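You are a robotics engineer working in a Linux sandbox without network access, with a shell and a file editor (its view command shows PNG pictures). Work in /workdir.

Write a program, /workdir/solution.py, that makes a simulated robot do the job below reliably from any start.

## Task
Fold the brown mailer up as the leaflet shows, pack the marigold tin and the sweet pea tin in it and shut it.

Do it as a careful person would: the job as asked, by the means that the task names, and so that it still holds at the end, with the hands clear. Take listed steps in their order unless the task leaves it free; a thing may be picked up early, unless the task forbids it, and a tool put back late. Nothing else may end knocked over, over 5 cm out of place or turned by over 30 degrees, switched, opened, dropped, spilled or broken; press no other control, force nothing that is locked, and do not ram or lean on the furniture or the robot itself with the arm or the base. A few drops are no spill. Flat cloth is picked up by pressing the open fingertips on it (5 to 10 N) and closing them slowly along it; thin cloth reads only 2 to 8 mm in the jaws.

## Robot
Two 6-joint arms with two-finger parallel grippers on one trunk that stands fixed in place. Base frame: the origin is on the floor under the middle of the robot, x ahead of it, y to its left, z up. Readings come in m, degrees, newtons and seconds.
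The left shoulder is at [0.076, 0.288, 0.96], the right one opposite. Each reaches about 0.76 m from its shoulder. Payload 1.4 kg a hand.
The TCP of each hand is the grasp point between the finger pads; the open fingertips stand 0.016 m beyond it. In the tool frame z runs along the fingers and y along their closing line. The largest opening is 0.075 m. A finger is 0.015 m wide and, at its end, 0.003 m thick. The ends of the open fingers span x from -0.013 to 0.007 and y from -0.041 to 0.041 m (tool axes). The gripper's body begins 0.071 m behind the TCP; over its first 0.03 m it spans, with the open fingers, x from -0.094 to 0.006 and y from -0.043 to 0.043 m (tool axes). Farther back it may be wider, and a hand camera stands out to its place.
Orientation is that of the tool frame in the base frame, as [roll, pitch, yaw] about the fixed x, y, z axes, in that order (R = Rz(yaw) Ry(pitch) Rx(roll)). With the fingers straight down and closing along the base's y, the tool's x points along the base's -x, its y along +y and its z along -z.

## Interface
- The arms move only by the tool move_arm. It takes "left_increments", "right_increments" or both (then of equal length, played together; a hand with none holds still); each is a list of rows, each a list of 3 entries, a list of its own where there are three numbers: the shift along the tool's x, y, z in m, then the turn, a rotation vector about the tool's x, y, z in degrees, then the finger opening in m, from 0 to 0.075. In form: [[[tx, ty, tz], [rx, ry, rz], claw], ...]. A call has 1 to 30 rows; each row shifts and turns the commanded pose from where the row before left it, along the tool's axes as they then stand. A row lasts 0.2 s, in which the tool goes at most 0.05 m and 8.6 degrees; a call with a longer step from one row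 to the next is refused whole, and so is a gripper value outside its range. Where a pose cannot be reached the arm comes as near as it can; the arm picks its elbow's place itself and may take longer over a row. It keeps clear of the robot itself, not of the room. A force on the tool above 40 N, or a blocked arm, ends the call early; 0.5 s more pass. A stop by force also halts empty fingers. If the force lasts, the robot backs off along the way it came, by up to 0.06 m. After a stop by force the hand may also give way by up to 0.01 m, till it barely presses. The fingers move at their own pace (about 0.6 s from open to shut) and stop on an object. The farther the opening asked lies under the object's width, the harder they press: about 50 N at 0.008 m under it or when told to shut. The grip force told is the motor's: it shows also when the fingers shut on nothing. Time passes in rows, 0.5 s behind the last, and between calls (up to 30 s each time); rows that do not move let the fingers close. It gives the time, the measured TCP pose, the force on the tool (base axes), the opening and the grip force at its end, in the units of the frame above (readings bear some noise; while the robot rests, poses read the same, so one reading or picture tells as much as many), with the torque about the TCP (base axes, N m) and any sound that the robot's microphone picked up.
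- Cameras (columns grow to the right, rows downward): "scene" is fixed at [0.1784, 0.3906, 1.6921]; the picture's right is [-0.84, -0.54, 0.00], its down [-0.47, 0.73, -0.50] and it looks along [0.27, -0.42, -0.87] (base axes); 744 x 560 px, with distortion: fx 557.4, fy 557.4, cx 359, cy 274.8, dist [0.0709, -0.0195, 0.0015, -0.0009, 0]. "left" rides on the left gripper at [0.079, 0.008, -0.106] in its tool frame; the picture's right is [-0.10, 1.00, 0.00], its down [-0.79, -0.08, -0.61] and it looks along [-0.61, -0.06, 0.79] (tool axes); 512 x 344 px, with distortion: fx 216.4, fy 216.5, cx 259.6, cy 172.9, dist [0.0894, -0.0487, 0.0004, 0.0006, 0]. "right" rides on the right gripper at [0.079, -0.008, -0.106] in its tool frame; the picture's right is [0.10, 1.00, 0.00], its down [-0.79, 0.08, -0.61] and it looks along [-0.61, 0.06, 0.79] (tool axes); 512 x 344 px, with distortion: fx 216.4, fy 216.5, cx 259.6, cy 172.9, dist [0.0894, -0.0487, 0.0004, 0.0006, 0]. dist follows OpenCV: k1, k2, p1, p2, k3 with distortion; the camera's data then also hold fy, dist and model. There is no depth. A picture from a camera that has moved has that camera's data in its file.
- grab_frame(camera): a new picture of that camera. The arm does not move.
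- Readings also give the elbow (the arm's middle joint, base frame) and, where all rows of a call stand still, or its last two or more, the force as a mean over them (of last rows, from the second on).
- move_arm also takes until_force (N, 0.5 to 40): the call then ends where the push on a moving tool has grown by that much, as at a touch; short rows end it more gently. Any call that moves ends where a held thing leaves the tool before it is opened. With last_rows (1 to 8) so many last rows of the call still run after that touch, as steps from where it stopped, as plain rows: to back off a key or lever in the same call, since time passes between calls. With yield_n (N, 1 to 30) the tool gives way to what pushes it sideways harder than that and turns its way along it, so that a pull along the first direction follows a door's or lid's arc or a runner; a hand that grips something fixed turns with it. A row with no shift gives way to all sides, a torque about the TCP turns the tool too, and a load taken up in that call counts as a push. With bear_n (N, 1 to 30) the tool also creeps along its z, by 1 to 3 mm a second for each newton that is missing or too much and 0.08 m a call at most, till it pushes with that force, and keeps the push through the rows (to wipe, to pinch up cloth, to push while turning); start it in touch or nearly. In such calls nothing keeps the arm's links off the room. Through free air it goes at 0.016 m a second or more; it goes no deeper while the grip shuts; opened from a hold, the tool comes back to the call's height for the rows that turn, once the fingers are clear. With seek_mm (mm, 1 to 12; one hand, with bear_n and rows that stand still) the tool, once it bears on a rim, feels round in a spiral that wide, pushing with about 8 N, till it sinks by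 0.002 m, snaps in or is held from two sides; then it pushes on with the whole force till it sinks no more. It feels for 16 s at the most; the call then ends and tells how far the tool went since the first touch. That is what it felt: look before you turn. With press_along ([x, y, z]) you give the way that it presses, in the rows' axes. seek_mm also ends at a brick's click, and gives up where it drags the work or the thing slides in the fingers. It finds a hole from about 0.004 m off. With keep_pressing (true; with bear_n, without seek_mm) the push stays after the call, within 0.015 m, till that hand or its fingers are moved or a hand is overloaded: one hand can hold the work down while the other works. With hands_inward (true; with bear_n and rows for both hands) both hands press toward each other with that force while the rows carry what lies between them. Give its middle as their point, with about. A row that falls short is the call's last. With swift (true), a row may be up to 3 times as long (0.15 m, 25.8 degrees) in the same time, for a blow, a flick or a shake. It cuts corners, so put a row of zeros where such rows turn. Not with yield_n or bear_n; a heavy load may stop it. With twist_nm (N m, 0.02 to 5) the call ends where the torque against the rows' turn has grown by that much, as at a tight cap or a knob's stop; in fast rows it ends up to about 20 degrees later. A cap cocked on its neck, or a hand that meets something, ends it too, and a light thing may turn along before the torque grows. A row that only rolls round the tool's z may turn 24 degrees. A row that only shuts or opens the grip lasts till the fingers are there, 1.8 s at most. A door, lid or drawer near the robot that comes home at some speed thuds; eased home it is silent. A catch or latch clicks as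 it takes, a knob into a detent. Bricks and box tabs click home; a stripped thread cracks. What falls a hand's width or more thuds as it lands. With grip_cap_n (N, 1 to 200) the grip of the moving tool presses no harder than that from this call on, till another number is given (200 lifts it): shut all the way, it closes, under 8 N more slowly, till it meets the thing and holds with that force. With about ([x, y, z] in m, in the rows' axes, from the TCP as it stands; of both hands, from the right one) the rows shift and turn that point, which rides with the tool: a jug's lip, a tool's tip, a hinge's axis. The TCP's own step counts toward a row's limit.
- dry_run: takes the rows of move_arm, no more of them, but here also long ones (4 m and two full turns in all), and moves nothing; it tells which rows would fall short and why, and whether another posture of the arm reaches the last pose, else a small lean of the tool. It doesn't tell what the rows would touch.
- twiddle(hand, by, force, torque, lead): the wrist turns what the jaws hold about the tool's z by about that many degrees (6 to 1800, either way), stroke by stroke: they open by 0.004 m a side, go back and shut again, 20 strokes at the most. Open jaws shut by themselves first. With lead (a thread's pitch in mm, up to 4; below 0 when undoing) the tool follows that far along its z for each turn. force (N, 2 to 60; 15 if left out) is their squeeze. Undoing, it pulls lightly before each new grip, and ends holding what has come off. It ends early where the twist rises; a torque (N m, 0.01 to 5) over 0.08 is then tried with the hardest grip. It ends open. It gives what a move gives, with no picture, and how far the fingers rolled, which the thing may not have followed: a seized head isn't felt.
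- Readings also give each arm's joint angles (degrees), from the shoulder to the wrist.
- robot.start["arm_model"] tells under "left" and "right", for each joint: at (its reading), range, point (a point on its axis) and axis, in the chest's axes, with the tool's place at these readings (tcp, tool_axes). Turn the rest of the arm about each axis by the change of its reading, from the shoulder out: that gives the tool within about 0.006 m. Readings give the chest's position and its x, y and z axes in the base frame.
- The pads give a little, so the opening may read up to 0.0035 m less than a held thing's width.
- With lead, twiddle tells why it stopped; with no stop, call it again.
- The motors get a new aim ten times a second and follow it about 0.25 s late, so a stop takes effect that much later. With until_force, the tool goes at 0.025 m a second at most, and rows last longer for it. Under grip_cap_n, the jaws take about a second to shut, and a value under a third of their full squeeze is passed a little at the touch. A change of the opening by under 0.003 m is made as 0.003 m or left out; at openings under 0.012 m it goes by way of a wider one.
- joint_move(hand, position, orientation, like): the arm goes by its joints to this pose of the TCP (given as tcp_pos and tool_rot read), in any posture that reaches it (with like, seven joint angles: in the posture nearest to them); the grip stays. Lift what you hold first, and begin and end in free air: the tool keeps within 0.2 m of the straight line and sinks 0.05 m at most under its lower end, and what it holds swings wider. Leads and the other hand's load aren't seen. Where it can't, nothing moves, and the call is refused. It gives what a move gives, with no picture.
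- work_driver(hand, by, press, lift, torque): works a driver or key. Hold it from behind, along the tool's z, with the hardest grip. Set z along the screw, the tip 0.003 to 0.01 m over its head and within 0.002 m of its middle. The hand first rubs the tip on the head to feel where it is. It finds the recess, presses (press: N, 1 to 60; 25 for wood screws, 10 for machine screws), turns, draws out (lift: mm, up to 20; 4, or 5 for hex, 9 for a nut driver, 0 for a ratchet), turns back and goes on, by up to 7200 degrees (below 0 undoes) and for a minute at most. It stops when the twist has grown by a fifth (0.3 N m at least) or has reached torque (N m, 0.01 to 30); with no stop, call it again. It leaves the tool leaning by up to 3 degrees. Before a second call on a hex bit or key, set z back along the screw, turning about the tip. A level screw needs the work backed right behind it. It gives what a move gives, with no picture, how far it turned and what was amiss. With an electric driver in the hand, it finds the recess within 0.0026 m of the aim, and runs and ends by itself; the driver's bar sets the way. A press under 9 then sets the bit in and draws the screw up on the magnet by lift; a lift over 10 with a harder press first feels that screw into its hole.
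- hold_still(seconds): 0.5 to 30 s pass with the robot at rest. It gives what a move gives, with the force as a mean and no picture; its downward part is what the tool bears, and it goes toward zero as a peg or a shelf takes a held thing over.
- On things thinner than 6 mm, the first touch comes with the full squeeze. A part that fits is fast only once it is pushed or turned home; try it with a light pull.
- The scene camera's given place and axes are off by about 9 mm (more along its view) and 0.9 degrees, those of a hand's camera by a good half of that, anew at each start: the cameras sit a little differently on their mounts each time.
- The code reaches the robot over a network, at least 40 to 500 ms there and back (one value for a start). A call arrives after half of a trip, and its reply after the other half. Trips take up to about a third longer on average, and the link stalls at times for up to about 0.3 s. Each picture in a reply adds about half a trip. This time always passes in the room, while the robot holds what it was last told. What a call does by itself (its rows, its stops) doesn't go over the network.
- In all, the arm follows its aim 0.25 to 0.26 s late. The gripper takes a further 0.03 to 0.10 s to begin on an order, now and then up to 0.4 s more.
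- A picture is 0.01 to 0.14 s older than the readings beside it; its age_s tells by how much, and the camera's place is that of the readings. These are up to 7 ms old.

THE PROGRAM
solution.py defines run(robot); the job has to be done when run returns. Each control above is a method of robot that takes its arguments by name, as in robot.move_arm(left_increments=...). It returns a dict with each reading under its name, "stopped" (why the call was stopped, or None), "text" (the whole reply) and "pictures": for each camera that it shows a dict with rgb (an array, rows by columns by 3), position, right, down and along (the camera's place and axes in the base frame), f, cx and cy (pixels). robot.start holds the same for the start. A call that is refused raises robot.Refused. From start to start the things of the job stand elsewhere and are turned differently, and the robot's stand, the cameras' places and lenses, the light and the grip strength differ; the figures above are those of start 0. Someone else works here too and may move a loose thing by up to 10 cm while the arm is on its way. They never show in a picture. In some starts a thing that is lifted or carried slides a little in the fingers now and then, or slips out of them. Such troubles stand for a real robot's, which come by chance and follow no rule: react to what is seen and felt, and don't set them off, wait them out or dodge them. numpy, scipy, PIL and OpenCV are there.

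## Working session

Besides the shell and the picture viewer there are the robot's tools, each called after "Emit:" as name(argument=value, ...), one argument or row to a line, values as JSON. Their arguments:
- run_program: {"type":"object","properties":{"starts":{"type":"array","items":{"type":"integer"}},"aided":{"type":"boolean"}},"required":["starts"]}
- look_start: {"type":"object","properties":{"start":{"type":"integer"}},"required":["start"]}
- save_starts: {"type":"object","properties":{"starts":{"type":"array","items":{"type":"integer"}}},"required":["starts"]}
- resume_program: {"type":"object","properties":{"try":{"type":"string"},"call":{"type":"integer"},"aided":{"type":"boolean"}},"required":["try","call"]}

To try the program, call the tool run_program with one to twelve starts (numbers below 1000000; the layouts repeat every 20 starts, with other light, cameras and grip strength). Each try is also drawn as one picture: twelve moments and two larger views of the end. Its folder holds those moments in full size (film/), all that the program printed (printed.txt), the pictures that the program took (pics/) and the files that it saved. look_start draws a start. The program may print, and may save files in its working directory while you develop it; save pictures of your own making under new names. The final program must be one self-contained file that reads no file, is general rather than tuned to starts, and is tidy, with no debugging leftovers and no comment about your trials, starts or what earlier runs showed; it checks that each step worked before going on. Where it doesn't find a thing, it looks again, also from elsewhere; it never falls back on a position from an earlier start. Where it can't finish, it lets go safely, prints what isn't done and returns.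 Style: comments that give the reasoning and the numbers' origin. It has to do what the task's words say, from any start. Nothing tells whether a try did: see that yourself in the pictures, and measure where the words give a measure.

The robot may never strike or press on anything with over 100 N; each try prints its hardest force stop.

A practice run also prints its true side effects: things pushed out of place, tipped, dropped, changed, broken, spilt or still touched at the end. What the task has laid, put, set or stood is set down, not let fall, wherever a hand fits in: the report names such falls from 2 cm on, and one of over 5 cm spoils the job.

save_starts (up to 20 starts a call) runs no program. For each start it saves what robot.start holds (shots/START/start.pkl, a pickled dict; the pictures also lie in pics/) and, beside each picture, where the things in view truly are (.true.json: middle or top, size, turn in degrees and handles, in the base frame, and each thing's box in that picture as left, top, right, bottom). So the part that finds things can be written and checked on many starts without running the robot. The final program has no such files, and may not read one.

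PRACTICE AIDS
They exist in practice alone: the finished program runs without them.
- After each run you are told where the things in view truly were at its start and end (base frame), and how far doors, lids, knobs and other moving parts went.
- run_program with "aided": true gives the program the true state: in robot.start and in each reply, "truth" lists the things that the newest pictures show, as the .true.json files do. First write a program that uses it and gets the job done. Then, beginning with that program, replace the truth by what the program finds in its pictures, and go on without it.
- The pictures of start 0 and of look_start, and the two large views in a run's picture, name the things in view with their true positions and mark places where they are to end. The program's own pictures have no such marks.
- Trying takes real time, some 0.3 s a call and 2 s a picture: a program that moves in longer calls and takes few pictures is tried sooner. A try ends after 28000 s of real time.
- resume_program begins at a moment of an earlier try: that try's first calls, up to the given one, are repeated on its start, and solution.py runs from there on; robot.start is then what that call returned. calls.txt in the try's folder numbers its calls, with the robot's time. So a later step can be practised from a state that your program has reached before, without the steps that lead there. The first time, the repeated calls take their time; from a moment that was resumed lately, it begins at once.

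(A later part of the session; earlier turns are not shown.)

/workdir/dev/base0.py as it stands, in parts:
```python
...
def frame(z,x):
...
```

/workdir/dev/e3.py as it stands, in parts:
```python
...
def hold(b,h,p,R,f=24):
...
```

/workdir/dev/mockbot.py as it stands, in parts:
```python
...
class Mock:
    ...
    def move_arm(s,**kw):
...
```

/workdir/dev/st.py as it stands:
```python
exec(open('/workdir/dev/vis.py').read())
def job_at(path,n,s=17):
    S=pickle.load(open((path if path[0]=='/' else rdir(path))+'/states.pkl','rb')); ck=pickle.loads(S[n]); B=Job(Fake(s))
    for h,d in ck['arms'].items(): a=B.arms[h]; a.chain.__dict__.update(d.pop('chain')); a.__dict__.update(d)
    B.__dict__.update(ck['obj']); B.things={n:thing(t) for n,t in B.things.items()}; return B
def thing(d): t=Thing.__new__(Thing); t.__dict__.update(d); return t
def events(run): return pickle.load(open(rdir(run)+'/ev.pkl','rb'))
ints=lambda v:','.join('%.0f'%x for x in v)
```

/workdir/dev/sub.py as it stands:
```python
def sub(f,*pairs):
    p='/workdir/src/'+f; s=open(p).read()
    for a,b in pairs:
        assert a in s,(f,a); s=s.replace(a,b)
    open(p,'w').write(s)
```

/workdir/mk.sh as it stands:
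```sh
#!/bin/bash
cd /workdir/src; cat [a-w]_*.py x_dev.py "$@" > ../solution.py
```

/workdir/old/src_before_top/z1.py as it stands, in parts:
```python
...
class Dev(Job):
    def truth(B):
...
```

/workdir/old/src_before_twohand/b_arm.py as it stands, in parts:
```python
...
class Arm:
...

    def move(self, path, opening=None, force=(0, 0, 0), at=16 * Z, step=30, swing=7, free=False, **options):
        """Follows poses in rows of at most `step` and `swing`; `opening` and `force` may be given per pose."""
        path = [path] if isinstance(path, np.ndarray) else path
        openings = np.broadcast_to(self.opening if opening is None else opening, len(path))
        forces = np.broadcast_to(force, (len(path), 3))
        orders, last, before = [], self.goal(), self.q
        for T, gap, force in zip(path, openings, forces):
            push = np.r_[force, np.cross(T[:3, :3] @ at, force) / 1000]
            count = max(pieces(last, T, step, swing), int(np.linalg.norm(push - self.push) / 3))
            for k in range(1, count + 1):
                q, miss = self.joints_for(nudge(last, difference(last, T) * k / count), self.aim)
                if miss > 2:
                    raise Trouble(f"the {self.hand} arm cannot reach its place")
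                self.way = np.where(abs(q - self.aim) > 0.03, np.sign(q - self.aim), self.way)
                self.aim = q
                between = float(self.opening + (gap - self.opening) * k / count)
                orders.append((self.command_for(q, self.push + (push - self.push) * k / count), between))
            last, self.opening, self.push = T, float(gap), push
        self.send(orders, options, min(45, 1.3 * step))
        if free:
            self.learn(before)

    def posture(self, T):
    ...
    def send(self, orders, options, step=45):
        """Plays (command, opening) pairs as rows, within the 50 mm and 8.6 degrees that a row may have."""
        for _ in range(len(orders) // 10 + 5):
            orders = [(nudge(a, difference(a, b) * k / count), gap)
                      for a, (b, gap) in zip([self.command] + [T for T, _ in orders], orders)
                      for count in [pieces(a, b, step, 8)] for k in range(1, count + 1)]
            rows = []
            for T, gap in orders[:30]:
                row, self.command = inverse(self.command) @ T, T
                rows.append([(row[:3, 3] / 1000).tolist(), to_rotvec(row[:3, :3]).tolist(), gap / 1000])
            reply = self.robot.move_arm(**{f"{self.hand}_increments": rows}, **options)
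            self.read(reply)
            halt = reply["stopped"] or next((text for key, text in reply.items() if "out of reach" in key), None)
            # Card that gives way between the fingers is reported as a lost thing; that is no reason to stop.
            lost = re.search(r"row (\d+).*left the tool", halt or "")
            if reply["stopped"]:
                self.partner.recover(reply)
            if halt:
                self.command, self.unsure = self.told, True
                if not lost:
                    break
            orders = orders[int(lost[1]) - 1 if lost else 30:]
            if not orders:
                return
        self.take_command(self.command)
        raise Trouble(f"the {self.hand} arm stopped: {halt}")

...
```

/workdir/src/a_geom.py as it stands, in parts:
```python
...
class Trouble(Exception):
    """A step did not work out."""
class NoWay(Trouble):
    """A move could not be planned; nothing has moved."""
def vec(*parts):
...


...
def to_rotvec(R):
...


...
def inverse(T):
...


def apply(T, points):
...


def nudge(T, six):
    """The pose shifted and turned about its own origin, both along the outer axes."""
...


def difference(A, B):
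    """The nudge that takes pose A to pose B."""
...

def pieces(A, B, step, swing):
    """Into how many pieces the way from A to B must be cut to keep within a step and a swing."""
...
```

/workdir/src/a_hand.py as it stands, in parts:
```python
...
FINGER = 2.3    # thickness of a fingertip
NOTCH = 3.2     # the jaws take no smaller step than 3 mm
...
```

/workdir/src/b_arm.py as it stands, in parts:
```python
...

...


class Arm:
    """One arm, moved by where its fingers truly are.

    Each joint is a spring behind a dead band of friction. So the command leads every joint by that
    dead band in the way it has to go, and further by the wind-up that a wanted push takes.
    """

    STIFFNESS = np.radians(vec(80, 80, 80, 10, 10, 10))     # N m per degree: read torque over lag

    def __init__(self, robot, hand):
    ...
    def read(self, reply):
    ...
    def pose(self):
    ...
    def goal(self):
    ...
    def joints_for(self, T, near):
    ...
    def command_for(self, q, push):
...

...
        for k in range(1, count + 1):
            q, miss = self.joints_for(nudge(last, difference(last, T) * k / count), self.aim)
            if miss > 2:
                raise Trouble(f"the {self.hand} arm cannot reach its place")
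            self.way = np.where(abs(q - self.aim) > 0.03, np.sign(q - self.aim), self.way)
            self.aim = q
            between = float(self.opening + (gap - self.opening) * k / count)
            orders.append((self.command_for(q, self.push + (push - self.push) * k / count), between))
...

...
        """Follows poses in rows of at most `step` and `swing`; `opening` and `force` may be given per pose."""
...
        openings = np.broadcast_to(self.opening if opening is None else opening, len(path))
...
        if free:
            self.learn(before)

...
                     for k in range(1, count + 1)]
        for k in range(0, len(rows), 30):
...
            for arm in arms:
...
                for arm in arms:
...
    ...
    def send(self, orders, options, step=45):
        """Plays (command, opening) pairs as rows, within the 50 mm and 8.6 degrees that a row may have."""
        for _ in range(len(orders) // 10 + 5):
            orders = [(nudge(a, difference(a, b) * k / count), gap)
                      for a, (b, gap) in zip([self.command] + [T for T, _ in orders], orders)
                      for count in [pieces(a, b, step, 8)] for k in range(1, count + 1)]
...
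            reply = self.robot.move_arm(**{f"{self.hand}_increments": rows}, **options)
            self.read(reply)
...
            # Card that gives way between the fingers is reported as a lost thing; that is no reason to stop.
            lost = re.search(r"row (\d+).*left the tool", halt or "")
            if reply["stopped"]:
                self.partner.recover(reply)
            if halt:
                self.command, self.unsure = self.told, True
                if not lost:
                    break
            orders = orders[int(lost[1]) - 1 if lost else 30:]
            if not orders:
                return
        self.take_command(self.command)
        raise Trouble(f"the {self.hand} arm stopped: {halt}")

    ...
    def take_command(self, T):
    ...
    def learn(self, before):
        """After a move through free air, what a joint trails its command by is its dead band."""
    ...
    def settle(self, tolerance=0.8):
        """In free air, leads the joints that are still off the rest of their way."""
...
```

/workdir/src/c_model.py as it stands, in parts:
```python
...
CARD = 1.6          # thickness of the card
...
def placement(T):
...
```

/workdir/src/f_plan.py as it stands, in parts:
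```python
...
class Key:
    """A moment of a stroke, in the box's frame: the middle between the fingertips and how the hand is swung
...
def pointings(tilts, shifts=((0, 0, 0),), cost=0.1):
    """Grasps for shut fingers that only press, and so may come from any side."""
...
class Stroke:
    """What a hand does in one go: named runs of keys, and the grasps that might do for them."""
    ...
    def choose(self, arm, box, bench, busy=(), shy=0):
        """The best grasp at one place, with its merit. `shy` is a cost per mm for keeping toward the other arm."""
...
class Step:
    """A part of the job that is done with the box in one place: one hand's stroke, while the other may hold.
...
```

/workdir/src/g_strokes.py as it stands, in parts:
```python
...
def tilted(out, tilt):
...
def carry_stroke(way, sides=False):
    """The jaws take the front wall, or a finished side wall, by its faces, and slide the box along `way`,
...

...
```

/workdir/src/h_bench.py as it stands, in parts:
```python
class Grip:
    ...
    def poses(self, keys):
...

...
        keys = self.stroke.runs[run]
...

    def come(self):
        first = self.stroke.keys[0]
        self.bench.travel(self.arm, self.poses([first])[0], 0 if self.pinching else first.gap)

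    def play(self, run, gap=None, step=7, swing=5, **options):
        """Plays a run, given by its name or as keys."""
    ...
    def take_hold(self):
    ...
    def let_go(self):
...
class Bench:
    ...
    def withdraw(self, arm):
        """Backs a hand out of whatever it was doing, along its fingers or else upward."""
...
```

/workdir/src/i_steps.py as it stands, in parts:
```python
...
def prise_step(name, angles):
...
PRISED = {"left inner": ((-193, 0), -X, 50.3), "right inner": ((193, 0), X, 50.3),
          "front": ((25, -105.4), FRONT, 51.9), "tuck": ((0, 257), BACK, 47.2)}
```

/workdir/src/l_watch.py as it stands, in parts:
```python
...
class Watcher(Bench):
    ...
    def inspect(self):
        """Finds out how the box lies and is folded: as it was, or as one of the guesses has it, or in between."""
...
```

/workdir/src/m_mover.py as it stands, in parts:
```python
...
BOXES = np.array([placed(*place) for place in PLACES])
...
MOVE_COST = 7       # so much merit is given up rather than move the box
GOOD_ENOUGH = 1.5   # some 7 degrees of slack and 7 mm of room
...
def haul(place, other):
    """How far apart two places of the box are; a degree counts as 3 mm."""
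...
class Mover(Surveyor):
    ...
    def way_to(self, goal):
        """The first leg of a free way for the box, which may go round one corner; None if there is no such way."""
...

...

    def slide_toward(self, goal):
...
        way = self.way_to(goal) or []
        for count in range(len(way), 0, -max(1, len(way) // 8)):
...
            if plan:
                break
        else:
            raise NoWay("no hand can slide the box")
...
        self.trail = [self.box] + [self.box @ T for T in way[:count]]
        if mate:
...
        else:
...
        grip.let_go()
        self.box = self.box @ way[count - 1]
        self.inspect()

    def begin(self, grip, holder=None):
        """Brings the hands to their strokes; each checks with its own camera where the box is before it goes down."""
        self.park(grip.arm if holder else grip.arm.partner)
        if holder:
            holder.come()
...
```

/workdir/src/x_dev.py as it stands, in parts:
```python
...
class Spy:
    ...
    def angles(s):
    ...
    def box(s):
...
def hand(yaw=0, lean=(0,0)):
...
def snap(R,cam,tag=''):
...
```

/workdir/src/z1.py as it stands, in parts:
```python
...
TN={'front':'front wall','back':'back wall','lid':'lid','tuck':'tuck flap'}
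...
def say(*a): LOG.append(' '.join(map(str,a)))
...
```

```bash
cd /workdir/src; cp -r /workdir/src /workdir/old/src_before_twohand; cat > /tmp/e.py <<'E'
exec(open('/workdir/dev/sub.py').read())
sub('b_arm.py',
('''    def move(self, path, opening=None, force=(0, 0, 0), at=16 * Z, step=30, swing=7, free=False, **options):
        """Follows poses in rows of at most `step` and `swing`; `opening` and `force` may be given per pose."""
        path = [path] if isinstance(path, np.ndarray) else path
        openings = np.broadcast_to(self.opening if opening is None else opening, len(path))
        forces = np.broadcast_to(force, (len(path), 3))
        orders, last, before = [], self.goal(), self.q
        for T, gap, force in zip(path, openings, forces):
            push = np.r_[force, np.cross(T[:3, :3] @ at, force) / 1000]
            count = max(pieces(last, T, step, swing), int(np.linalg.norm(push - self.push) / 3))
            for k in range(1, count + 1):
                q, miss = self.joints_for(nudge(last, difference(last, T) * k / count), self.aim)
                if miss > 2:
                    raise Trouble(f"the {self.hand} arm cannot reach its place")
                self.way = np.where(abs(q - self.aim) > 0.03, np.sign(q - self.aim), self.way)
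                self.aim = q
                between = float(self.opening + (gap - self.opening) * k / count)
                orders.append((self.command_for(q, self.push + (push - self.push) * k / count), between))
            last, self.opening, self.push = T, float(gap), push
        self.send(orders, options, min(45, 1.3 * step))
        if free:
            self.learn(before)
''','''    def orders_to(self, T, gap, force, step, swing):
        """The (command, opening) pairs that lead to a pose where the fingertips exert a force."""
        orders, last = [], self.goal()
        push = np.r_[force, np.cross(16 * T[:3, 2], force) / 1000]
        count = max(pieces(last, T, step + 0.05, swing + 0.05), int(np.linalg.norm(push - self.push) / 3))
        for k in range(1, count + 1):
            q, miss = self.joints_for(nudge(last, difference(last, T) * k / count), self.aim)
            if miss > 2:
                raise Trouble(f"the {self.hand} arm cannot reach its place")
            self.way = np.where(abs(q - self.aim) > 0.03, np.sign(q - self.aim), self.way)
            self.aim = q
            between = float(self.opening + (gap - self.opening) * k / count)
            orders.append((self.command_for(q, self.push + (push - self.push) * k / count), between))
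        self.opening, self.push = float(gap), push
        return orders

    def move(self, path, opening=None, force=(0, 0, 0), step=30, swing=7, free=False, **options):
        """Follows poses in rows of at most `step` and `swing`; `opening` and `force` may be given per pose."""
        path, before = [path] if isinstance(path, np.ndarray) else path, self.q
        openings = np.broadcast_to(self.opening if opening is None else opening, len(path))
        stations = zip(path, openings, np.broadcast_to(force, (len(path), 3)))
        self.send([order for station in stations for order in self.orders_to(*station, step, swing)], options, min(45, 1.3 * step))
        if free:
            self.learn(before)

    def move_together(self, stations):
        """Moves this arm and the other in step; each station gives a (pose, force) for either."""
        arms, rows = (self, self.partner), []
        for station in stations:
            ways = [(arm.command, arm.orders_to(T, arm.opening, force, 45, 8)[-1][0]) for arm, (T, force) in zip(arms, station)]
            count = max(pieces(*way, 20, 5) for way in ways)
            rows += [[arm.row_to(nudge(a, difference(a, b) * k / count), arm.opening) for arm, (a, b) in zip(arms, ways)]
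                     for k in range(1, count + 1)]
        for k in range(0, len(rows), 30):
            reply = self.robot.move_arm(**{f"{arm.hand}_increments": list(own) for arm, own in zip(arms, zip(*rows[k:k + 30]))})
            for arm in arms:
                arm.read(reply)
            if halt_in(reply):
                for arm in arms:
                    arm.take_command(arm.told)
                    arm.unsure = True
                raise Trouble(f"the arms stopped: {halt_in(reply)}")

    def row_to(self, T, gap):
        row, self.command = inverse(self.command) @ T, T
        return [(row[:3, 3] / 1000).tolist(), to_rotvec(row[:3, :3]).tolist(), gap / 1000]
'''),
('''            rows = []
            for T, gap in orders[:30]:
                row, self.command = inverse(self.command) @ T, T
                rows.append([(row[:3, 3] / 1000).tolist(), to_rotvec(row[:3, :3]).tolist(), gap / 1000])
            reply = self.robot.move_arm(**{f"{self.hand}_increments": rows}, **options)
            self.read(reply)
            halt = reply["stopped"] or next((text for key, text in reply.items() if "out of reach" in key), None)
''','''            rows = [self.row_to(*order) for order in orders[:30]]
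            reply = self.robot.move_arm(**{f"{self.hand}_increments": rows}, **options)
            self.read(reply)
            halt = halt_in(reply)
'''),
('''class Arm:
''','''def halt_in(reply):
    """Why a move has ended early, if it has."""
    return reply["stopped"] or next((text for key, text in reply.items() if "out of reach" in key), None)


class Arm:
'''))
s=open('g_strokes.py').read(); i=s.index('def drag_stroke')
s=s[:i]+'''def drag_stroke(way, spot):
    """Shut fingertips press the flat blank at a spot, and draw that along `way`, the blank's poses in its present frame.
    The hand does not turn along. The card's friction on the table is some 0.45 of the press."""
    key = lambda height, moved=np.eye(4), **more: Key(spot + height * Z, moved[:3, :3].T, moved=moved, **more)
    moves = np.diff([apply(T, spot) for T in [np.eye(4), *way]], axis=0)
    slide = [key(CARD, T, force=10 * (0.45 * move / max(np.linalg.norm(move), 2) - Z)) for T, move in zip(way, moves)]
    return Stroke(pointings((0, 12, 24)), above=[key(60, touching=False)], near=[key(10)], press=[key(CARD, force=-10 * Z)],
                  slide=slide, away=[key(h, way[-1]) for h in (CARD, 10, 60)])


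'''
open('g_strokes.py','w').write(s)
s=open('m_mover.py').read(); i=s.index('    def slide_toward'); j=s.index('    def begin')
s=s[:i]+'''    def drag_steps(self, way):
        """Two fingertips of one hand only skid when they try to turn the blank; so each hand takes a spot of its own.
        These are the three handiest pairs of spots, or else one spot, which can at least shift it."""
        spots = [spot for spot in DRAG_SPOTS if spot[1] < 53 or self.angles.get("back", 0) < 8]
        lie = np.array([apply(T, spots) for T in (self.box, self.box @ way[-1])])
        far = [np.linalg.norm(lie[..., :2] - handy, axis=-1).max(0) ** 2 for handy in ((380, 330), (380, -330))]
        pairs = sorted((left + right, k, m) for (k, left), (m, right) in product(*map(enumerate, far))
                       if np.linalg.norm(spots[k] - spots[m]) > 190)
        return [Step(self.angles, drag_stroke(way, spots[k]), drag_stroke(way, spots[m]), ["left"]) for _, k, m in pairs[:3]]

    def slide_toward(self, goal):
        """Slides the box as far along its way as the hands can in one go."""
        way = self.way_to(goal) or []
        for count in range(len(way), 0, -max(1, len(way) // 8)):
            steps = (self.drag_steps(way[:count]) if self.angles.get("front", 0) < 60 else
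                     [Step(self.angles, carry_stroke(way[:count], len(self.locked) > 10))])
            plan = next(filter(None, (step.plan(self.box, self, -20) for step in steps)), None)
            if plan:
                break
        else:
            raise NoWay("no hand can slide the box")
        _, grip, mate = plan
        self.begin(grip, mate).take_hold()
        self.trail = [self.box] + [self.box @ T for T in way[:count]]
        if mate:
            grip.arm.move_together(zip(grip.stations("slide"), mate.stations("slide")))
            mate.let_go()
        else:
            grip.play("slide", step=20)
        grip.let_go()
        self.box = self.box @ way[count - 1]
        self.inspect()

'''+s[j:]
s=s.replace('''MOVE_COST = 7 ''','''DRAG_SPOTS = [vec(side * u, v, 0) for side in (-1, 1) for u, v in ((115, 0), (105, -75), (105, 75), (50, -35), (50, 130), (50, 190))]
MOVE_COST = 7 ''')
open('m_mover.py','w').write(s)
sub('h_bench.py',('''    def come(self):''','''    def stations(self, run):
        keys = self.stroke.runs[run]
        return zip(self.poses(keys), [self.bench.box[:3, :3] @ key.force for key in keys])

    def come(self):'''))
E
python3 /tmp/e.py; grep -n "at=" *.py; cat ../dev/mockbot.py; cat l_watch.py
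```

```text
a_hand.py:9:SPHERE = np.array([unit(p) for p in product((-1, 0, 1), repeat=3) if any(p)])
e_things.py:38:    rim = lambda u, v: [(a * u, b * v, BOARD) for a, b in product(np.linspace(-1, 1, 7), repeat=2) if 1 in (abs(a), abs(b))]
# kinematic stand-in with drawn pictures: catches Python errors before a real try
import sys,os,pickle,runpy,io,contextlib,numpy as np,cv2,time,glob,json
from scipy.spatial.transform import Rotation
g=runpy.run_path('/workdir/solution.py')['run'].__globals__; globals().update({k:v for k,v in g.items() if not k.startswith('__')})
class Mock:
    mock=True; Refused=OSError
    def __init__(s,n):
        s.st=st=pickle.load(open(f'/workdir/shots/{n}/start.pkl','rb')); s.start=st; s.T={}; s.q={}; s.op={}; s.ch={}; s.mount={}; s.t=0; s.calls=0; s.npics=0; s.tr={}
        for f in glob.glob(f'/workdir/shots/{n}/pics/*.true.json'):
            t=json.load(open(f)); s.tr.update({x['name']:x for x in (t if isinstance(t,list) else t.get('things',t))})
        for h in('left','right'): a=Arm(s,h); s.T[h],s.q[h],s.op[h],s.ch[h],s.mount[h]=a.told,a.q,.075,a.chain,a.mount
        m=s.tr['brown mailer']; s.box=placed(m['centre'][0]*1e3,m['centre'][1]*1e3,m['yaw']); s.angles={}; st['truth']=list(s.tr.values())
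    def reply(s):
        r=dict(stopped=None,text='',t=s.t,truth=list(s.tr.values())); s.calls+=1
        for h,T in s.T.items():
            s.q[h]=s.ch[h].solve(T,s.q[h])[0]
            r.update({h+'_tcp_pos':T[:3,3]/1e3,h+'_tool_rot':Rotation.from_matrix(T[:3,:3]).as_euler('xyz',degrees=True),h+'_joint angles':np.insert(s.q[h],2,0),h+'_wrist_force':[0,0,0],h+'_torque':[0,0,0],h+'_opening':s.op[h],h+'_grasp_force':0})
        return r
    def move_arm(s,**kw):
        for h in s.T:
            for t,r,o in kw.get(h+'_increments',[]):
                assert np.linalg.norm(t)<=.05 and np.linalg.norm(r)<=8.6 and 0<=o<=.075,(t,r,o)
                s.T[h]=s.T[h]@pose(np.array(t)*1e3,from_rotvec(r)); s.cap=kw.get('grip_cap_n',getattr(s,'cap',0)); s.op[h]=.052 if s.cap==25 else o; s.q[h]=s.ch[h].solve(s.T[h],s.q[h])[0]; s.t+=.2
        s.t+=.8; return s.reply()
    def joint_move(s,hand,position,orientation,**kw):
        s.T[hand]=pose(np.array(position)*1e3,Rotation.from_euler('xyz',orientation,degrees=True).as_matrix()); return s.reply()
    def hold_still(s,**kw): s.t+=kw['seconds']; return s.reply()
    def dry_run(s,**kw): return {}
    def grab_frame(s,camera):
        p=dict(s.st['pictures'][camera]); s.npics+=1
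        if camera!='scene':
            C=s.T[camera]@s.mount[camera]; p.update(position=C[:3,3]/1e3,right=C[:3,0],down=C[:3,1],along=C[:3,2]); im=np.full_like(p['rgb'],190)
            def poly(P,col):
                P=P[(P-C[:3,3])@C[:3,2]>15]
                if len(P)>2: cv2.fillPoly(im,[np.round(8*np.clip(project(p,C,P),-3000,3000)).astype(np.int32)],col,cv2.LINE_AA,3)
            for n,T in panel_poses(s.angles).items(): poly(apply(s.box@T,RIMS[n]),(200,168,130))
            if 'marigold tin' in s.tr and 'sweet pea tin' in s.tr:
                cs=[np.array(s.tr[n]['centre'])*1e3 for n in TINS]; poly(apply(placed(*(cs[0]+cs[1])[:2]/2,angle_of(*(cs[0]-cs[1])[:2])+90),[(55,100,11),(-55,100,11),(-55,-100,11),(55,-100,11)]),(200,168,130))
                for c,col in zip(cs,((235,120,45),(130,80,170))): poly(c+ring(26.5,13),col)
            for sd in(-1,1): poly(apply(s.T[camera],[(6.2,sd*(s.op[camera]*500+y),z) for y,z in((0,16),(2.4,16),(25,-45),(0,-45))]),(50,50,50))
            p['rgb']=im
        return dict(pictures={camera:p},truth=list(s.tr.values()))
os.makedirs('/tmp/mock',exist_ok=True); os.chdir('/tmp/mock')
Arm.settle=lambda s,tolerance=0:None; Arm.learn=lambda s,b:None; Arm.command_for=lambda s,q,push:s.chain.forward(q)
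if __name__=='__main__':
  for n in [int(a) for a in sys.argv[1:] if a!='-v']:
    M=Mock(n); t=time.time(); LOG.clear()
    try: run(M)
    except Exception:
        import traceback; e=sys.exc_info(); print([(f.name,f.line[:100]) for f in traceback.extract_tb(e[2])][-3:],repr(e[1]))
    print(open('story.txt').read() if '-v' in sys.argv else '','mock',n,'sim %.0f s, %d calls, %d pics, cpu %.0f s'%(M.t,M.calls,M.npics,time.time()-t))
def sightings(arm, target, distances):
    """Tool poses that have the target above the fingers in the hand's picture: from all round, in all rolls."""
    camera = arm.mount @ pose(0 * Z, turn(X, 18))
    axes = np.array([turn(Z, way) @ turn(Y, 180 - slant) @ turn(Z, roll)
                     for way in range(0, 360, 30) for slant in (10, 27, 44) for roll in range(0, 360, 30)])
    return np.concatenate([pose(target - distance * axes[:, :, 2], axes) @ inverse(camera) for distance in distances])


class Watcher(Bench):
    """Takes the pictures, and keeps what is known of the box up to date."""

    def __init__(self, robot):
        super().__init__(robot)
        self.scene, self.casts = camera_pose(robot.start["pictures"]["scene"]), {}
        self.doubts = dict(scene=(15, 1.5), left=(15, 4), right=(15, 4))      # in mm and degrees, till calibrated
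        self.trail = []         # where else the box may have been left on a slide
        self.locked = {}        # the folds that the latched side walls hold

    def look(self, camera):
        picture, arm = self.robot.grab_frame(camera=camera)["pictures"][camera], self.arms.get(camera)
        if arm:     # the picture comes with a fresher reading of the arm's pose
            arm.q = arm.chain.solve(camera_pose(picture) @ inverse(arm.given_mount), arm.q)[0]
        parts = [BEAM_POINTS] + [part for each in self.arms.values() for part in each.parts(each is not arm)]
        view = View(picture, arm.pose() @ arm.mount if arm else self.scene, self.doubts[camera], parts, self.casts.get(camera))
        self.casts[camera], view.name = view.cast, camera
        view.discount(lambda spots: np.all([spots[:, 0] > self.edge, np.linalg.norm(spots[:, :2] - (350, 100), axis=1) < 650] +
                                           [thing.beside(spots) > 12 for thing in self.things.values()], 0))
        return view

    def look_at(self, target, arms=None, distances=(300, 370, 450), liking=lambda arm, poses: 0, room=35):
        """Takes a picture from the best of the poses in reach: near, liked, and not far from where the arm is."""
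        choices = []
        for arm in arms or self.arms.values():
            poses = sightings(arm, target, distances)
            slack = arm.slack(poses)
            poses, slack = poses[slack > 2], slack[slack > 2]
            far = np.linalg.norm((poses @ arm.mount)[:, :3, 3] - target, axis=1)
            way = abs(arm.chain.rough(poses)[0] - arm.aim) @ vec(1, 1, 1, 0.5, 0.5, 0.2)
            merits = np.minimum(slack, 8) - far / 20 - way / 40 + liking(arm, poses)
            choices += [(merit, arm, T) for merit, T in zip(merits, poses)]
        rooms = {arm: self.room_for(arm, 75) for arm in self.arms.values()}
        for _, arm, T in sorted(choices, key=lambda choice: -choice[0]):
            if rooms[arm](T[None]) > room and apply(T, HAND_CORNERS)[:, 2].min() > TABLE + 50:
                with suppress(NoWay):
                    self.travel(arm, T, 75)
                    return arm, self.look(arm.hand)
        raise Trouble("no hand can get a view")

    def look_round(self, shape, points, views):
        """One more view of these points of the box: from where they are least hidden, and well off the views so far."""
        target = (points.min(0) + points.max(0)) / 2

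        def liking(arm, poses):
            eyes, which = np.unique(np.round((poses @ arm.mount)[:, :3, 3]), axis=0, return_inverse=True)
            shown = np.array([1 - (shape.hits(eye, points) < -1.2).any(0).mean() for eye in eyes])
            near = cdist(eyes - target, [view.camera[:3, 3] - target for view in views] + [Z], "cosine").min(1)
            return (25 * shown + np.minimum(np.degrees(np.arccos(1 - near)), 55) / 3)[which]

        return self.look_at(target, None, (260, 320, 400), liking)[1]

    def inspect(self):
        """Finds out how the box lies and is folded: as it was, or as one of the guesses has it, or in between."""
        worked = {name for guess in self.guesses for name in guess}
        self.angles = {**dict.fromkeys(worked, 0), **self.angles}
        states = [Shape(self.box, {**self.angles, **guess, **self.locked}) for guess in [*self.guesses, {}]]
        shown = [k for k, name in enumerate(NAMES) if name in worked or not worked]
        points, views = states[0].points[np.isin(EDGE_PANEL[states[0].used], shown)], []
        for searches in (SEARCHES[2:], SEARCHES[1:], SEARCHES):
            for _ in range(2):
                views.append(self.look_round(states[0], points[::len(points) // 40 + 1], views))
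                self.park(self.arms[views[-1].name])
            views.append(self.look("scene"))
            box = max([self.box, *self.trail], key=lambda box: Shape(box, states[0].angles).score(views))
            shape, fitted = max((estimate(Shape(box, state.angles), views, worked, self.locked, searches) for state in states),
                                key=lambda pair: pair[0].score(pair[1]))
            if agreement(shape, fitted)[0] > 0.55:
                self.box, self.angles, self.guesses, self.trail = shape.box, {**shape.angles, **self.locked}, [], []
                return
            worked, views = set(self.angles), views[-3:]
        raise Trouble("the pictures do not show how the box stands")

    def aim_at_box(self, arm):
        """A hand's own camera tells best where the box is for that hand."""
        doubt = [5, 5, 2] + [2 if name in self.angles and name not in self.locked else 1e-3 for name in HINGES]
        shape, _, views = fit(Shape(self.box, self.angles), [self.look(arm.hand)], doubt, (16, 12, 8, 5, 3, 2, 2))
        share, count = agreement(shape, views)
        if share > 0.5:
            self.box = shape.box
        elif count > 40 and share < 0.35:
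            raise Trouble("the box is not where it was")
```

```bash
cd /workdir/src; python3 - <<'E'
exec(open('/workdir/dev/sub.py').read())
sub('m_mover.py',("These are the three handiest pairs of spots, or else one spot, which can at least shift it.","These are the steps for the three handiest pairs of spots."))
E
cat > t1.py <<'E'
import sys
def variant(B,name,N,F,slow,more):
    edge,out,L=PRISED[name]; edge=vec(*edge,0); R=B.robot
    g=prise_step(name,B.angles).plan(B.box,B)[1]; B.begin(g); a=g.arm; o=[]
    def key(gap,reach,tilt,height=CARD,F=0):
        swing=tilted(out,tilt)
        return Key(edge+(reach-gap-FINGER)*out+height*Z+swing@out*(gap/2+FINGER),swing,gap,-F*Z)
    def note():
        T=inverse(B.box)@a.pose(); sg=np.sign(T[:3,1]@out); tips=apply(T,[(0,-sg*a.gap/2,16+a.extra),(0,sg*a.gap/2,16+a.extra)])
        o.append('%.0f|%.1f|%.1f'%(a.grip,tips[1,2]-tips[0,2],R.truth[TN[name]]['now']))
    n=NOTCH
    g.play('near',step=20,free=True); a.settle(); g.play([key(L+6*n,6,3,F=N)],step=3); bias=0
    for k in range(1,9):
        g.play([key(L+(6-k)*n,max(0,6-k*n),3+bias,F=N)],step=3); bias+=np.clip(.2*(a.grip-N*.36),-.6,.6)*(k>0)
        if k>4: note()
    o.append('b%.1f'%bias); gap=L-2*n
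    for j,t in enumerate((1,-1,-3,-6,-9,-13) if slow else (-5,-13)):
        if more and j<more: gap-=n
        g.play([key(gap,0,t,F=F)],swing=8.1); note()
    g.play([key(gap,0,-3,F=3)],swing=5); g.play([key(gap,0,-3,12)],step=4); g.play([key(L+4*n,8,0,14)]); snap(R,a.hand)
    return '%s%.0f '%(a.hand[0],np.degrees(np.arccos(-g.G[2,2])))+' '.join(o)
def setup(B):
    def finish():
        goal=vec(350,90,0)
        for _ in range(4):
            if haul(placement(B.box),goal)>30: B.slide_toward(goal)
        for v in((14,7,1,0),(14,14,1,0),(22,22,1,0),(14,14,1,2),(14,14,0,0),(22,22,0,1)):
            for rep in range(2):
                try: r=variant(B,'tuck',*v)
                except Trouble as e: r='T '+str(e)[:40]; B.withdraw(B.arms['left']); B.withdraw(B.arms['right'])
                except TypeError: r='-'
                say('%s %s'%(v,r))
    B.finish=finish
E
cd ..; ./mk.sh y_ck.py z1.py t1.py; cat dev/mockck.py; python3 dev/mockck.py 9 700
```

```text
# runs a resumed experiment on the kinematic mock
import sys; sys.argv=[sys.argv[0]]+sys.argv[1:]
src=open('/workdir/dev/mockbot.py').read().split("if __name__")[0]; exec(src)
ck=pickle.loads(zlib.decompress(base64.b64decode(CK))); M=Mock(int(sys.argv[1])); M.tr.update({k if k.startswith('brown') or 'now' not in v else 'brown mailer '+k:v for k,v in ck['truth'].items()})
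for h,d in ck['arms'].items(): M.T[h],M.q[h]=d['command'],d['aim']; M.op[h]=d['opening']/1e3
M.box,M.angles=ck['obj']['box'],dict(ck['obj']['angles']); run(M); print(open('story.txt').read()[-int(sys.argv[2]):])
DONE 455 calls, cpu 2 again: {'pff': 2} help 0
b-4.8 0|-0.7|0.0 0|0.7|0.0 0|2.1|0.0 0|4.3|0.0 0|6.4|0.0 0|9.2|0.0 ;l 0
(14, 14, 1, 2) l0 0|-0.5|0.0 0|-0.0|0.0 0|0.5|0.0 0|0.9|0.0 b-4.8 0|-0.7|0.0 0|0.6|0.0 0|1.8|0.0 0|3.6|0.0 0|5.4|0.0 0|7.7|0.0 ;l 0
(14, 14, 1, 2) l0 0|-0.5|0.0 0|-0.0|0.0 0|0.5|0.0 0|0.9|0.0 b-4.8 0|-0.7|0.0 0|0.6|0.0 0|1.8|0.0 0|3.6|0.0 0|5.4|0.0 0|7.7|0.0 ;l 0
(14, 14, 0, 0) l0 0|-0.5|0.0 0|-0.0|0.0 0|0.5|0.0 0|0.9|0.0 b-4.8 0|3.6|0.0 0|9.2|0.0 ;l 0
(14, 14, 0, 0) l0 0|-0.5|0.0 0|-0.0|0.0 0|0.5|0.0 0|0.9|0.0 b-4.8 0|3.6|0.0 0|9.2|0.0 ;l 0
(22, 22, 0, 1) l0 0|-0.5|0.0 0|-0.0|0.0 0|0.5|0.0 0|0.9|0.0 b-4.8 0|3.3|0.0 0|8.5|0.0 ;l 0
(22, 22, 0, 1) l0 0|-0.5|0.0 0|-0.0|0.0 0|0.5|0.0 0|0.9|0.0 b-4.8 0|3.3|0.0 0|8.5|0.0
DONE
```

Emit:
resume_program(
  try="072_start9",
  call=206,
  aided=true,
)

```text
start 9: the program ran to its end; ended at 1111 s after 323 calls; force stops 0; side effects: none; picture: runs/075_start9/film.png
truly, at the start (base frame, m): brown mailer middle [0.31, 0.165, 0.741], turned -95.0 degrees; marigold tin middle [0.437, -0.232, 0.764], turned 49.0 degrees; brown mailer inside top [0.314, 0.165, 0.742], turned -95.0 degrees; sweet pea tin middle [0.363, -0.178, 0.764], turned 58.0 degrees; brown mailer back wall middle [0.39, 0.159, 0.741], turned to -0.0 degrees (shut 90.0, open 0.0); brown mailer left back ear middle [0.397, 0.265, 0.741], turned to 0.0 degrees (shut 90.0, open 0.0); brown mailer left outer wall middle [0.319, 0.277, 0.741], turned to -0.0 degrees (shut 90.0, open 0.0); brown mailer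 lid middle [0.468, 0.152, 0.741], turned to -0.0 degrees (shut 90.0, open 0.0); brown mailer front wall middle [0.231, 0.171, 0.741], turned to 0.0 degrees (shut 90.0, open 0.0); brown mailer right back ear middle [0.379, 0.052, 0.741], turned to 0.0 degrees (shut 90.0, open 0.0); brown mailer left wall top middle [0.322, 0.305, 0.741], turned to 0.0 degrees (shut 90.0, open 0.0); brown mailer right outer wall middle [0.301, 0.053, 0.741], turned to -0.0 degrees (shut 90.0, open 0.0); brown mailer left lid wing middle [0.477, 0.248, 0.741], turned to 0.0 degrees (shut 90.0, open 0.0); brown mailer left front ear middle [0.241, 0.278, 0.741], turned to -0.0 degrees (shut 90.0, open 0.0); brown mailer left inner wall middle [0.324, 0.333, 0.741], turned to 0.0 degrees (shut 90.0, open 0.0); brown mailer right wall top middle [0.299, 0.025, 0.741], turned to 0.0 degrees (shut 90.0, open 0.0)
truly, at the end (base frame, m): brown mailer middle [0.359, 0.081, 0.741], turned -3.0 degrees; marigold tin middle [0.437, -0.232, 0.764], turned 49.0 degrees; brown mailer inside top [0.359, 0.085, 0.742], turned -3.0 degrees; sweet pea tin middle [0.363, -0.178, 0.764], turned 58.0 degrees; brown mailer tuck flap middle [0.373, 0.314, 0.741], turned to 0.0 degrees (shut 90.0, open 0.0); brown mailer left lid wing middle [0.272, 0.246, 0.741], turned to 0.2 degrees (shut 90.0, open 0.0); brown mailer lid middle [0.368, 0.239, 0.741], turned to 0.0 degrees (shut 90.0, open 0.0); brown mailer right lid wing middle [0.465, 0.235, 0.741], turned to 0.2 degrees (shut 90.0, open 0.0); seed tin board middle [0.4, -0.205, 0.745], turned 53.0 degrees; brown mailer left back ear middle [0.257, 0.165, 0.741], turned to 0.0 degrees (shut 90.0, open 0.0); brown mailer back wall middle [0.364,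 0.161, 0.741], turned to -0.0 degrees (shut 90.0, open 0.0); new plum jam jar middle [0.63, 0.83, 0.896], turned -10.0 degrees
truly, parts that move: brown mailer back wall turns from 90 (shut) to 0 (open) degrees: -0 at the start, -2.1 to -0 on the way, -0 at the end; brown mailer left back ear turns from 90 (shut) to 0 (open) degrees: 0 at the start, 0 to 0 on the way, 0 at the end; brown mailer left outer wall turns from 90 (shut) to 0 (open) degrees: -0 at the start, -0 to 0.1 on the way, 0 at the end; brown mailer lid turns from 90 (shut) to 0 (open) degrees: -0 at the start, -0.5 to 1.4 on the way, 0 at the end; brown mailer front wall turns from 90 (shut) to 0 (open) degrees: 0 at the start, 0 to 13.8 on the way, 7 at the end; brown mailer right back ear turns from 90 (shut) to 0 (open) degrees: 0 at the start, 0 to 0.1 on the way, 0.1 at the end; brown mailer left wall top turns from 90 (shut) to 0 (open) degrees: 0 at the start, 0 to 0 on the way, -0 at the end; brown mailer right outer wall turns from 90 (shut) to 0 (open) degrees: -0 at the start, -0 to 0.1 on the way, 0.1 at the end
DONE 529 calls, cpu 5 again: {'pff': 2} help 0
```

```bash
cd /workdir; cat runs/075_start9/story.txt
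```

```text
 ;to 350,90,0 ;l 0 ;aim 1 0.39/170 0 ;2 0.93 f=7 | slid39 ;to 350,90,0 ;l 0 ;5 0.94 | ;l 0
(14, 7, 1, 0) l0 8|-1.7|1.1 0|-1.9|1.1 4|-1.7|1.1 7|-1.5|1.4 b-0.9 7|-1.3|1.5 6|-0.0|3.2 7|1.5|5.2 7|3.5|7.9 7|5.4|10.7 7|8.5|15.0 ;l 0
(14, 7, 1, 0) l0 7|-1.4|0.7 5|-1.7|0.3 7|-1.8|0.4 5|-1.7|0.4 b-1.0 5|-1.5|0.5 6|-0.4|1.8 5|1.2|4.1 5|3.3|6.8 6|5.6|10.0 5|8.2|13.6 ;l 0
(14, 14, 1, 0) l0 7|-1.5|1.2 8|-1.5|1.1 5|-1.7|0.9 7|-1.6|0.8 b-1.1 7|-1.5|0.8 8|-0.5|2.0 8|0.6|3.5 7|2.9|6.6 7|4.8|9.4 8|7.5|13.0 ;l 0
(14, 14, 1, 0) l0 7|-1.5|0.3 3|-1.8|0.2 4|-1.6|0.3 5|-1.4|0.5 b-1.9 4|-1.3|0.5 5|-0.6|1.3 5|0.9|3.5 4|2.7|6.0 0|4.8|0.0 0|7.5|0.0 ;l 0
(22, 22, 1, 0) l0 3|-1.9|0.1 11|-1.7|0.2 5|-1.8|0.3 12|-1.5|0.4 b-1.1 12|-1.6|0.4 12|-0.7|1.4 11|0.5|3.1 12|2.5|5.8 12|4.7|8.9 11|7.7|12.9 ;l 0
(22, 22, 1, 0) l0 4|-1.9|0.5 6|-1.7|0.5 11|-1.5|0.7 9|-1.7|0.5 b-1.3 10|-1.6|0.5 10|-0.7|1.6 10|0.6|3.5 10|2.7|6.4 10|4.7|9.2 9|7.7|13.1 ;l 0
(14, 14, 1, 2) l0 8|-1.8|0.2 6|-1.7|0.3 1|-1.8|0.3 2|-1.7|0.4 b-1.6 7|-1.5|0.5 9|-0.5|1.8 0|0.5|0.0 0|2.4|0.0 0|4.1|0.0 0|6.1|0.0 ;l 0
(14, 14, 1, 2) l0 6|-1.5|0.3 9|-1.6|0.1 1|-1.8|0.1 5|-1.5|0.4 b-1.9 6|-1.3|0.6 8|-1.0|0.9 7|0.3|2.8 0|2.2|0.0 0|4.0|0.0 0|6.3|0.0 ;l 0
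(14, 14, 0, 0) l0 4|-1.4|0.3 3|-1.2|0.4 4|-1.2|0.4 4|-0.9|0.7 b-2.9 0|2.4|0.0 0|7.6|0.0 ;l 0
(14, 14, 0, 0) l0 8|-1.5|0.3 8|-1.6|0.3 2|-1.8|0.3 3|-1.6|0.4 b-2.1 4|2.0|5.2 0|7.7|0.0 ;l 0
(22, 22, 0, 1) l0 8|-1.8|0.3 9|-1.7|0.4 10|-1.7|0.4 6|-1.8|0.7 b-1.5 20|1.9|5.7 20|7.4|13.5 ;l 0
(22, 22, 0, 1) l0 11|-1.8|0.3 5|-1.8|0.3 10|-1.6|0.4 10|-1.7|0.3 b-0.5 12|1.6|4.8 12|6.8|12.6
DONE
```

```bash
cd /workdir/src; python3 - <<'E'
exec(open('/workdir/dev/sub.py').read())
sub('m_mover.py',('''spots = [spot for spot in DRAG_SPOTS if spot[1] < 53 or self.angles.get("back", 0) < 8]''','''spots = [vec(side * u, v, 0) for side in (-1, 1) for wall, u, v in DRAG_SPOTS if self.angles.get(wall, 0) < 5]'''),
('''DRAG_SPOTS = [vec(side * u, v, 0) for side in (-1, 1) for u, v in ((115, 0), (105, -75), (105, 75), (50, -35), (50, 130), (50, 190))]
''','''# Where a hand may press the blank, as long as the wall that the spot hangs on lies flat.
DRAG_SPOTS = [(None, 115, 0), (None, 50, -35), ("front", 105, -75), ("back", 105, 75), ("back", 50, 130), ("back", 50, 190)]
'''))
s=open('t1.py').read(); i=s.index('def setup')
s=s[:i].replace("if k>4: note()","if k>7: note()").replace("o.append('%.0f|%.1f|%.1f'%(a.grip,tips[1,2]-tips[0,2],R.truth[TN[name]]['now']))","o.append('%.0f|%.0f'%(a.grip,R.truth[TN[name]]['now']))").replace("(-5,-13)","(-5,-14)").replace("; snap(R,a.hand)","")+'''def setup(B):
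    def finish():
        for goal in(None,vec(420,170,-135),vec(380,120,-90)):
            for _ in range(4):
                if goal is not None and haul(placement(B.box),goal)>30: B.slide_toward(goal)
            for v in((22,22,0,0),(22,22,0,1),(22,13,0,0)):
                say('%s'%(v,))
                for rep in range(4):
                    try: r=variant(B,'tuck',*v)
                    except Trouble as e: r='T '+str(e)[:40]; B.withdraw(B.arms['left']); B.withdraw(B.arms['right'])
                    except TypeError: r='-'
                    say(' %s'%r)
            B.inspect()
    B.finish=finish
'''
open('t1.py','w').write(s)
E
cd ..; ./mk.sh y_ck.py z1.py t1.py; python3 dev/mockck.py 9 400
```

```text
STOP no hand can slide the box 399 calls, cpu 2 again: {'pff': 2} help 0
|0 ;l 24 ;l24 0|0 b-4.8 0|0 0|0 ;l 24 ;l24 0|0 b-4.8 0|0 0|0 ;l 24 ;l24 0|0 b-4.8 0|0 0|0
(22, 22, 0, 1) ;l 24 ;l24 0|0 b-4.8 0|0 0|0 ;l 24 ;l24 0|0 b-4.8 0|0 0|0 ;l 24 ;l24 0|0 b-4.8 0|0 0|0 ;l 24 ;l24 0|0 b-4.8 0|0 0|0
(22, 13, 0, 0) ;l 24 ;l24 0|0 b-4.8 0|0 0|0 ;l 24 ;l24 0|0 b-4.8 0|0 0|0 ;l 24 ;l24 0|0 b-4.8 0|0 0|0 ;l 24 ;l24 0|0 b-4.8 0|0 0|0 ;to 420,170,-135
STOP no hand can slide the box
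```

Emit:
resume_program(
  try="072_start9",
  call=206,
  aided=true,
)

```text
start 9: the program ran to its end; ended at 1090 s after 262 calls; force stops 0; side effects: none; picture: runs/076_start9/film.png
truly, at the start (base frame, m): brown mailer middle [0.31, 0.165, 0.741], turned -95.0 degrees; marigold tin middle [0.437, -0.232, 0.764], turned 49.0 degrees; brown mailer inside top [0.314, 0.165, 0.742], turned -95.0 degrees; sweet pea tin middle [0.363, -0.178, 0.764], turned 58.0 degrees; brown mailer back wall middle [0.39, 0.159, 0.741], turned to -0.0 degrees (shut 90.0, open 0.0); brown mailer left back ear middle [0.397, 0.265, 0.741], turned to 0.0 degrees (shut 90.0, open 0.0); brown mailer left outer wall middle [0.319, 0.277, 0.741], turned to -0.0 degrees (shut 90.0, open 0.0); brown mailer lid middle [0.468, 0.152, 0.741], turned to -0.0 degrees (shut 90.0, open 0.0); brown mailer front wall middle [0.231, 0.171, 0.741], turned to 0.0 degrees (shut 90.0, open 0.0); brown mailer right back ear middle [0.379, 0.052, 0.741], turned to 0.0 degrees (shut 90.0, open 0.0); brown mailer left wall top middle [0.322, 0.305, 0.741], turned to 0.0 degrees (shut 90.0, open 0.0); brown mailer right outer wall middle [0.301, 0.053, 0.741], turned to -0.0 degrees (shut 90.0, open 0.0); brown mailer left lid wing middle [0.477, 0.248, 0.741], turned to 0.0 degrees (shut 90.0, open 0.0); brown mailer left front ear middle [0.241, 0.278, 0.741], turned to -0.0 degrees (shut 90.0, open 0.0); brown mailer left inner wall middle [0.324, 0.333, 0.741], turned to 0.0 degrees (shut 90.0, open 0.0); brown mailer right wall top middle [0.299, 0.025, 0.741], turned to 0.0 degrees (shut 90.0, open 0.0)
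truly, at the end (base frame, m): brown mailer middle [0.362, 0.201, 0.741], turned -61.0 degrees; marigold tin middle [0.437, -0.232, 0.764], turned 49.0 degrees; brown mailer inside top [0.365, 0.203, 0.742], turned -61.0 degrees; sweet pea tin middle [0.363, -0.178, 0.764], turned 58.0 degrees; brown mailer left inner wall middle [0.279, 0.347, 0.747], turned to 12.6 degrees (shut 90.0, open 0.0); brown mailer left wall top middle [0.293, 0.323, 0.741], turned to -0.0 degrees (shut 90.0, open 0.0); brown mailer left back ear middle [0.377, 0.332, 0.741], turned to 0.1 degrees (shut 90.0, open 0.0); brown mailer left lid wing middle [0.453, 0.364, 0.741], turned to 0.1 degrees (shut 90.0, open 0.0); brown mailer left outer wall middle [0.306, 0.299, 0.741], turned to 0.0 degrees (shut 90.0, open 0.0); brown mailer left front ear middle [0.242, 0.256, 0.747], turned to 0.0 degrees (shut 90.0, open 0.0); brown mailer back wall middle [0.431, 0.24, 0.741], turned to -0.0 degrees (shut 90.0, open 0.0); brown mailer lid middle [0.499, 0.279, 0.741], turned to 0.0 degrees (shut 90.0, open 0.0); brown mailer tuck flap middle [0.564, 0.316, 0.741], turned to 0.0 degrees (shut 90.0, open 0.0); seed tin board middle [0.4, -0.205, 0.745], turned 53.0 degrees; brown mailer front wall middle [0.293, 0.163, 0.747], turned to 13.8 degrees (shut 90.0, open 0.0); new plum jam jar middle [0.63, 0.83, 0.896], turned -10.0 degrees
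truly, parts that move: brown mailer back wall turns from 90 (shut) to 0 (open) degrees: -0 at the start, -0 to -0 on the way, -0 at the end; brown mailer left back ear turns from 90 (shut) to 0 (open) degrees: 0 at the start, 0 to 0.1 on the way, 0.1 at the end; brown mailer left outer wall turns from 90 (shut) to 0 (open) degrees: -0 at the start, -0 to -0 on the way, 0 at the end; brown mailer lid turns from 90 (shut) to 0 (open) degrees: -0 at the start, -0.1 to -0 on the way, 0 at the end; brown mailer front wall turns from 90 (shut) to 0 (open) degrees: 0 at the start, 0 to 13.8 on the way, 13.8 at the end; brown mailer right back ear turns from 90 (shut) to 0 (open) degrees: 0 at the start, 0 to 0.1 on the way, 0 at the end; brown mailer left wall top turns from 90 (shut) to 0 (open) degrees: 0 at the start, 0 to 0 on the way, -0 at the end; brown mailer right outer wall turns from 90 (shut) to 0 (open) degrees: -0 at the start, -0 to 0.1 on the way, 0.1 at the end
STOP no hand can slide the box 468 calls, cpu 4 again: {'pff': 2} help 0
```

```bash
cd /workdir; cat runs/076_start9/story.txt | sed 's/;l 24 //g'; cat > /tmp/q.py <<'E'
exec(open('/workdir/dev/st.py').read())
import time
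B=job_at('072_start9',206,9); way=B.way_to(vec(420,170,-135)); print(len(way),ints(placement(B.box@way[-1])))
for c in(len(way),len(way)//2,2):
  for st in B.drag_steps(way[:c]):
    t=time.time(); m,G=st.stroke.choose(B.arms['left'],B.box,B); m2,H=st.hold.choose(B.arms['right'],B.box,B)
    print(c,ints(st.stroke.keys[0].frame[:2,3]),ints(st.hold.keys[0].frame[:2,3]),ints(apply(B.box,st.hold.keys[0].frame[:3,3])),m,m2,st.plan(B.box,B,-20) is not None,'%.1f'%(time.time()-t))
E
python3 /tmp/q.py
```

```text
(22, 22, 0, 0) ;l24 5|0 b-2.1 0|0 0|0 ;l24 10|0 b-2.1 10|5 10|14 ;l24 5|0 b-2.2 0|0 0|0 ;l24 8|0 b-2.0 7|5 0|0
(22, 22, 0, 1) ;l24 11|0 b-1.5 12|5 0|0 ;l24 6|0 b-1.8 12|5 12|13 ;l24 10|0 b-2.3 0|0 0|0 ;l24 6|0 b-1.7 13|6 13|14
(22, 13, 0, 0) ;l 18 ;l18 7|0 b-2.0 7|6 0|0 ;l 18 ;l18 8|0 b-2.1 8|6 8|14 ;l 18 ;l18 5|0 b-2.2 0|0 0|0 ;l 18 ;l18 11|0 b-1.6 8|6 9|14 ;12 0.94 | ;to 420,170,-135
STOP no hand can slide the boxTraceback (most recent call last):
  File "/tmp/q.py", line 3, in <module>
    B=job_at('072_start9',206,9); way=B.way_to(vec(420,170,-135)); print(len(way),ints(placement(B.box@way[-1])))
                                                                         ~~~^^^^^
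TypeError: object of type 'NoneType' has no len()
```

```bash
cd /workdir/src; python3 - <<'E'
exec(open('/workdir/dev/sub.py').read())
sub('t1.py',("def variant(B,name,N,F,slow,more):","def variant(B,name,N,F,side,more):\n    slow=0"),
("def key(gap,reach,tilt,height=CARD,F=0):","def key(gap,reach,tilt,height=CARD,F=0,side=0):"),("swing,gap,-F*Z)","swing,gap,-F*Z-side*out)"),
("g.play([key(gap,0,t,F=F)],swing=8.1)","g.play([key(gap,0,t,F=F,side=side)],swing=8.1)"),
("gap=L-2*n\n","gap=L-2*n; g.play([key(gap,0,3+bias,F=N,side=side)]); note()\n"),
("for goal in(None,vec(420,170,-135),vec(380,120,-90)):","for goal in(None,):"),
("for v in((22,22,0,0),(22,22,0,1),(22,13,0,0)):","for v in((22,22,5,0),(22,22,8,0),(22,22,5,1),(14,14,4,0)):"),("range(4):\n                    try","range(5):\n                    try"),
("g.play([key(gap,0,-3,F=3)],swing=5)","g.play([key(gap,0,-3,F=F*.6),key(gap,0,-3,F=2)],swing=5)"),
("B.inspect()\n","\n"))
E
cd ..; ./mk.sh y_ck.py z1.py t1.py; python3 dev/mockck.py 9 100
```

```text
DONE 547 calls, cpu 2 again: {'pff': 2} help 0
4 ;l24 0|0 b-4.8 0|0 0|0 0|0 ;l 24 ;l24 0|0 b-4.8 0|0 0|0 0|0 ;l 24 ;l24 0|0 b-4.8 0|0 0|0 0|0
DONE
```

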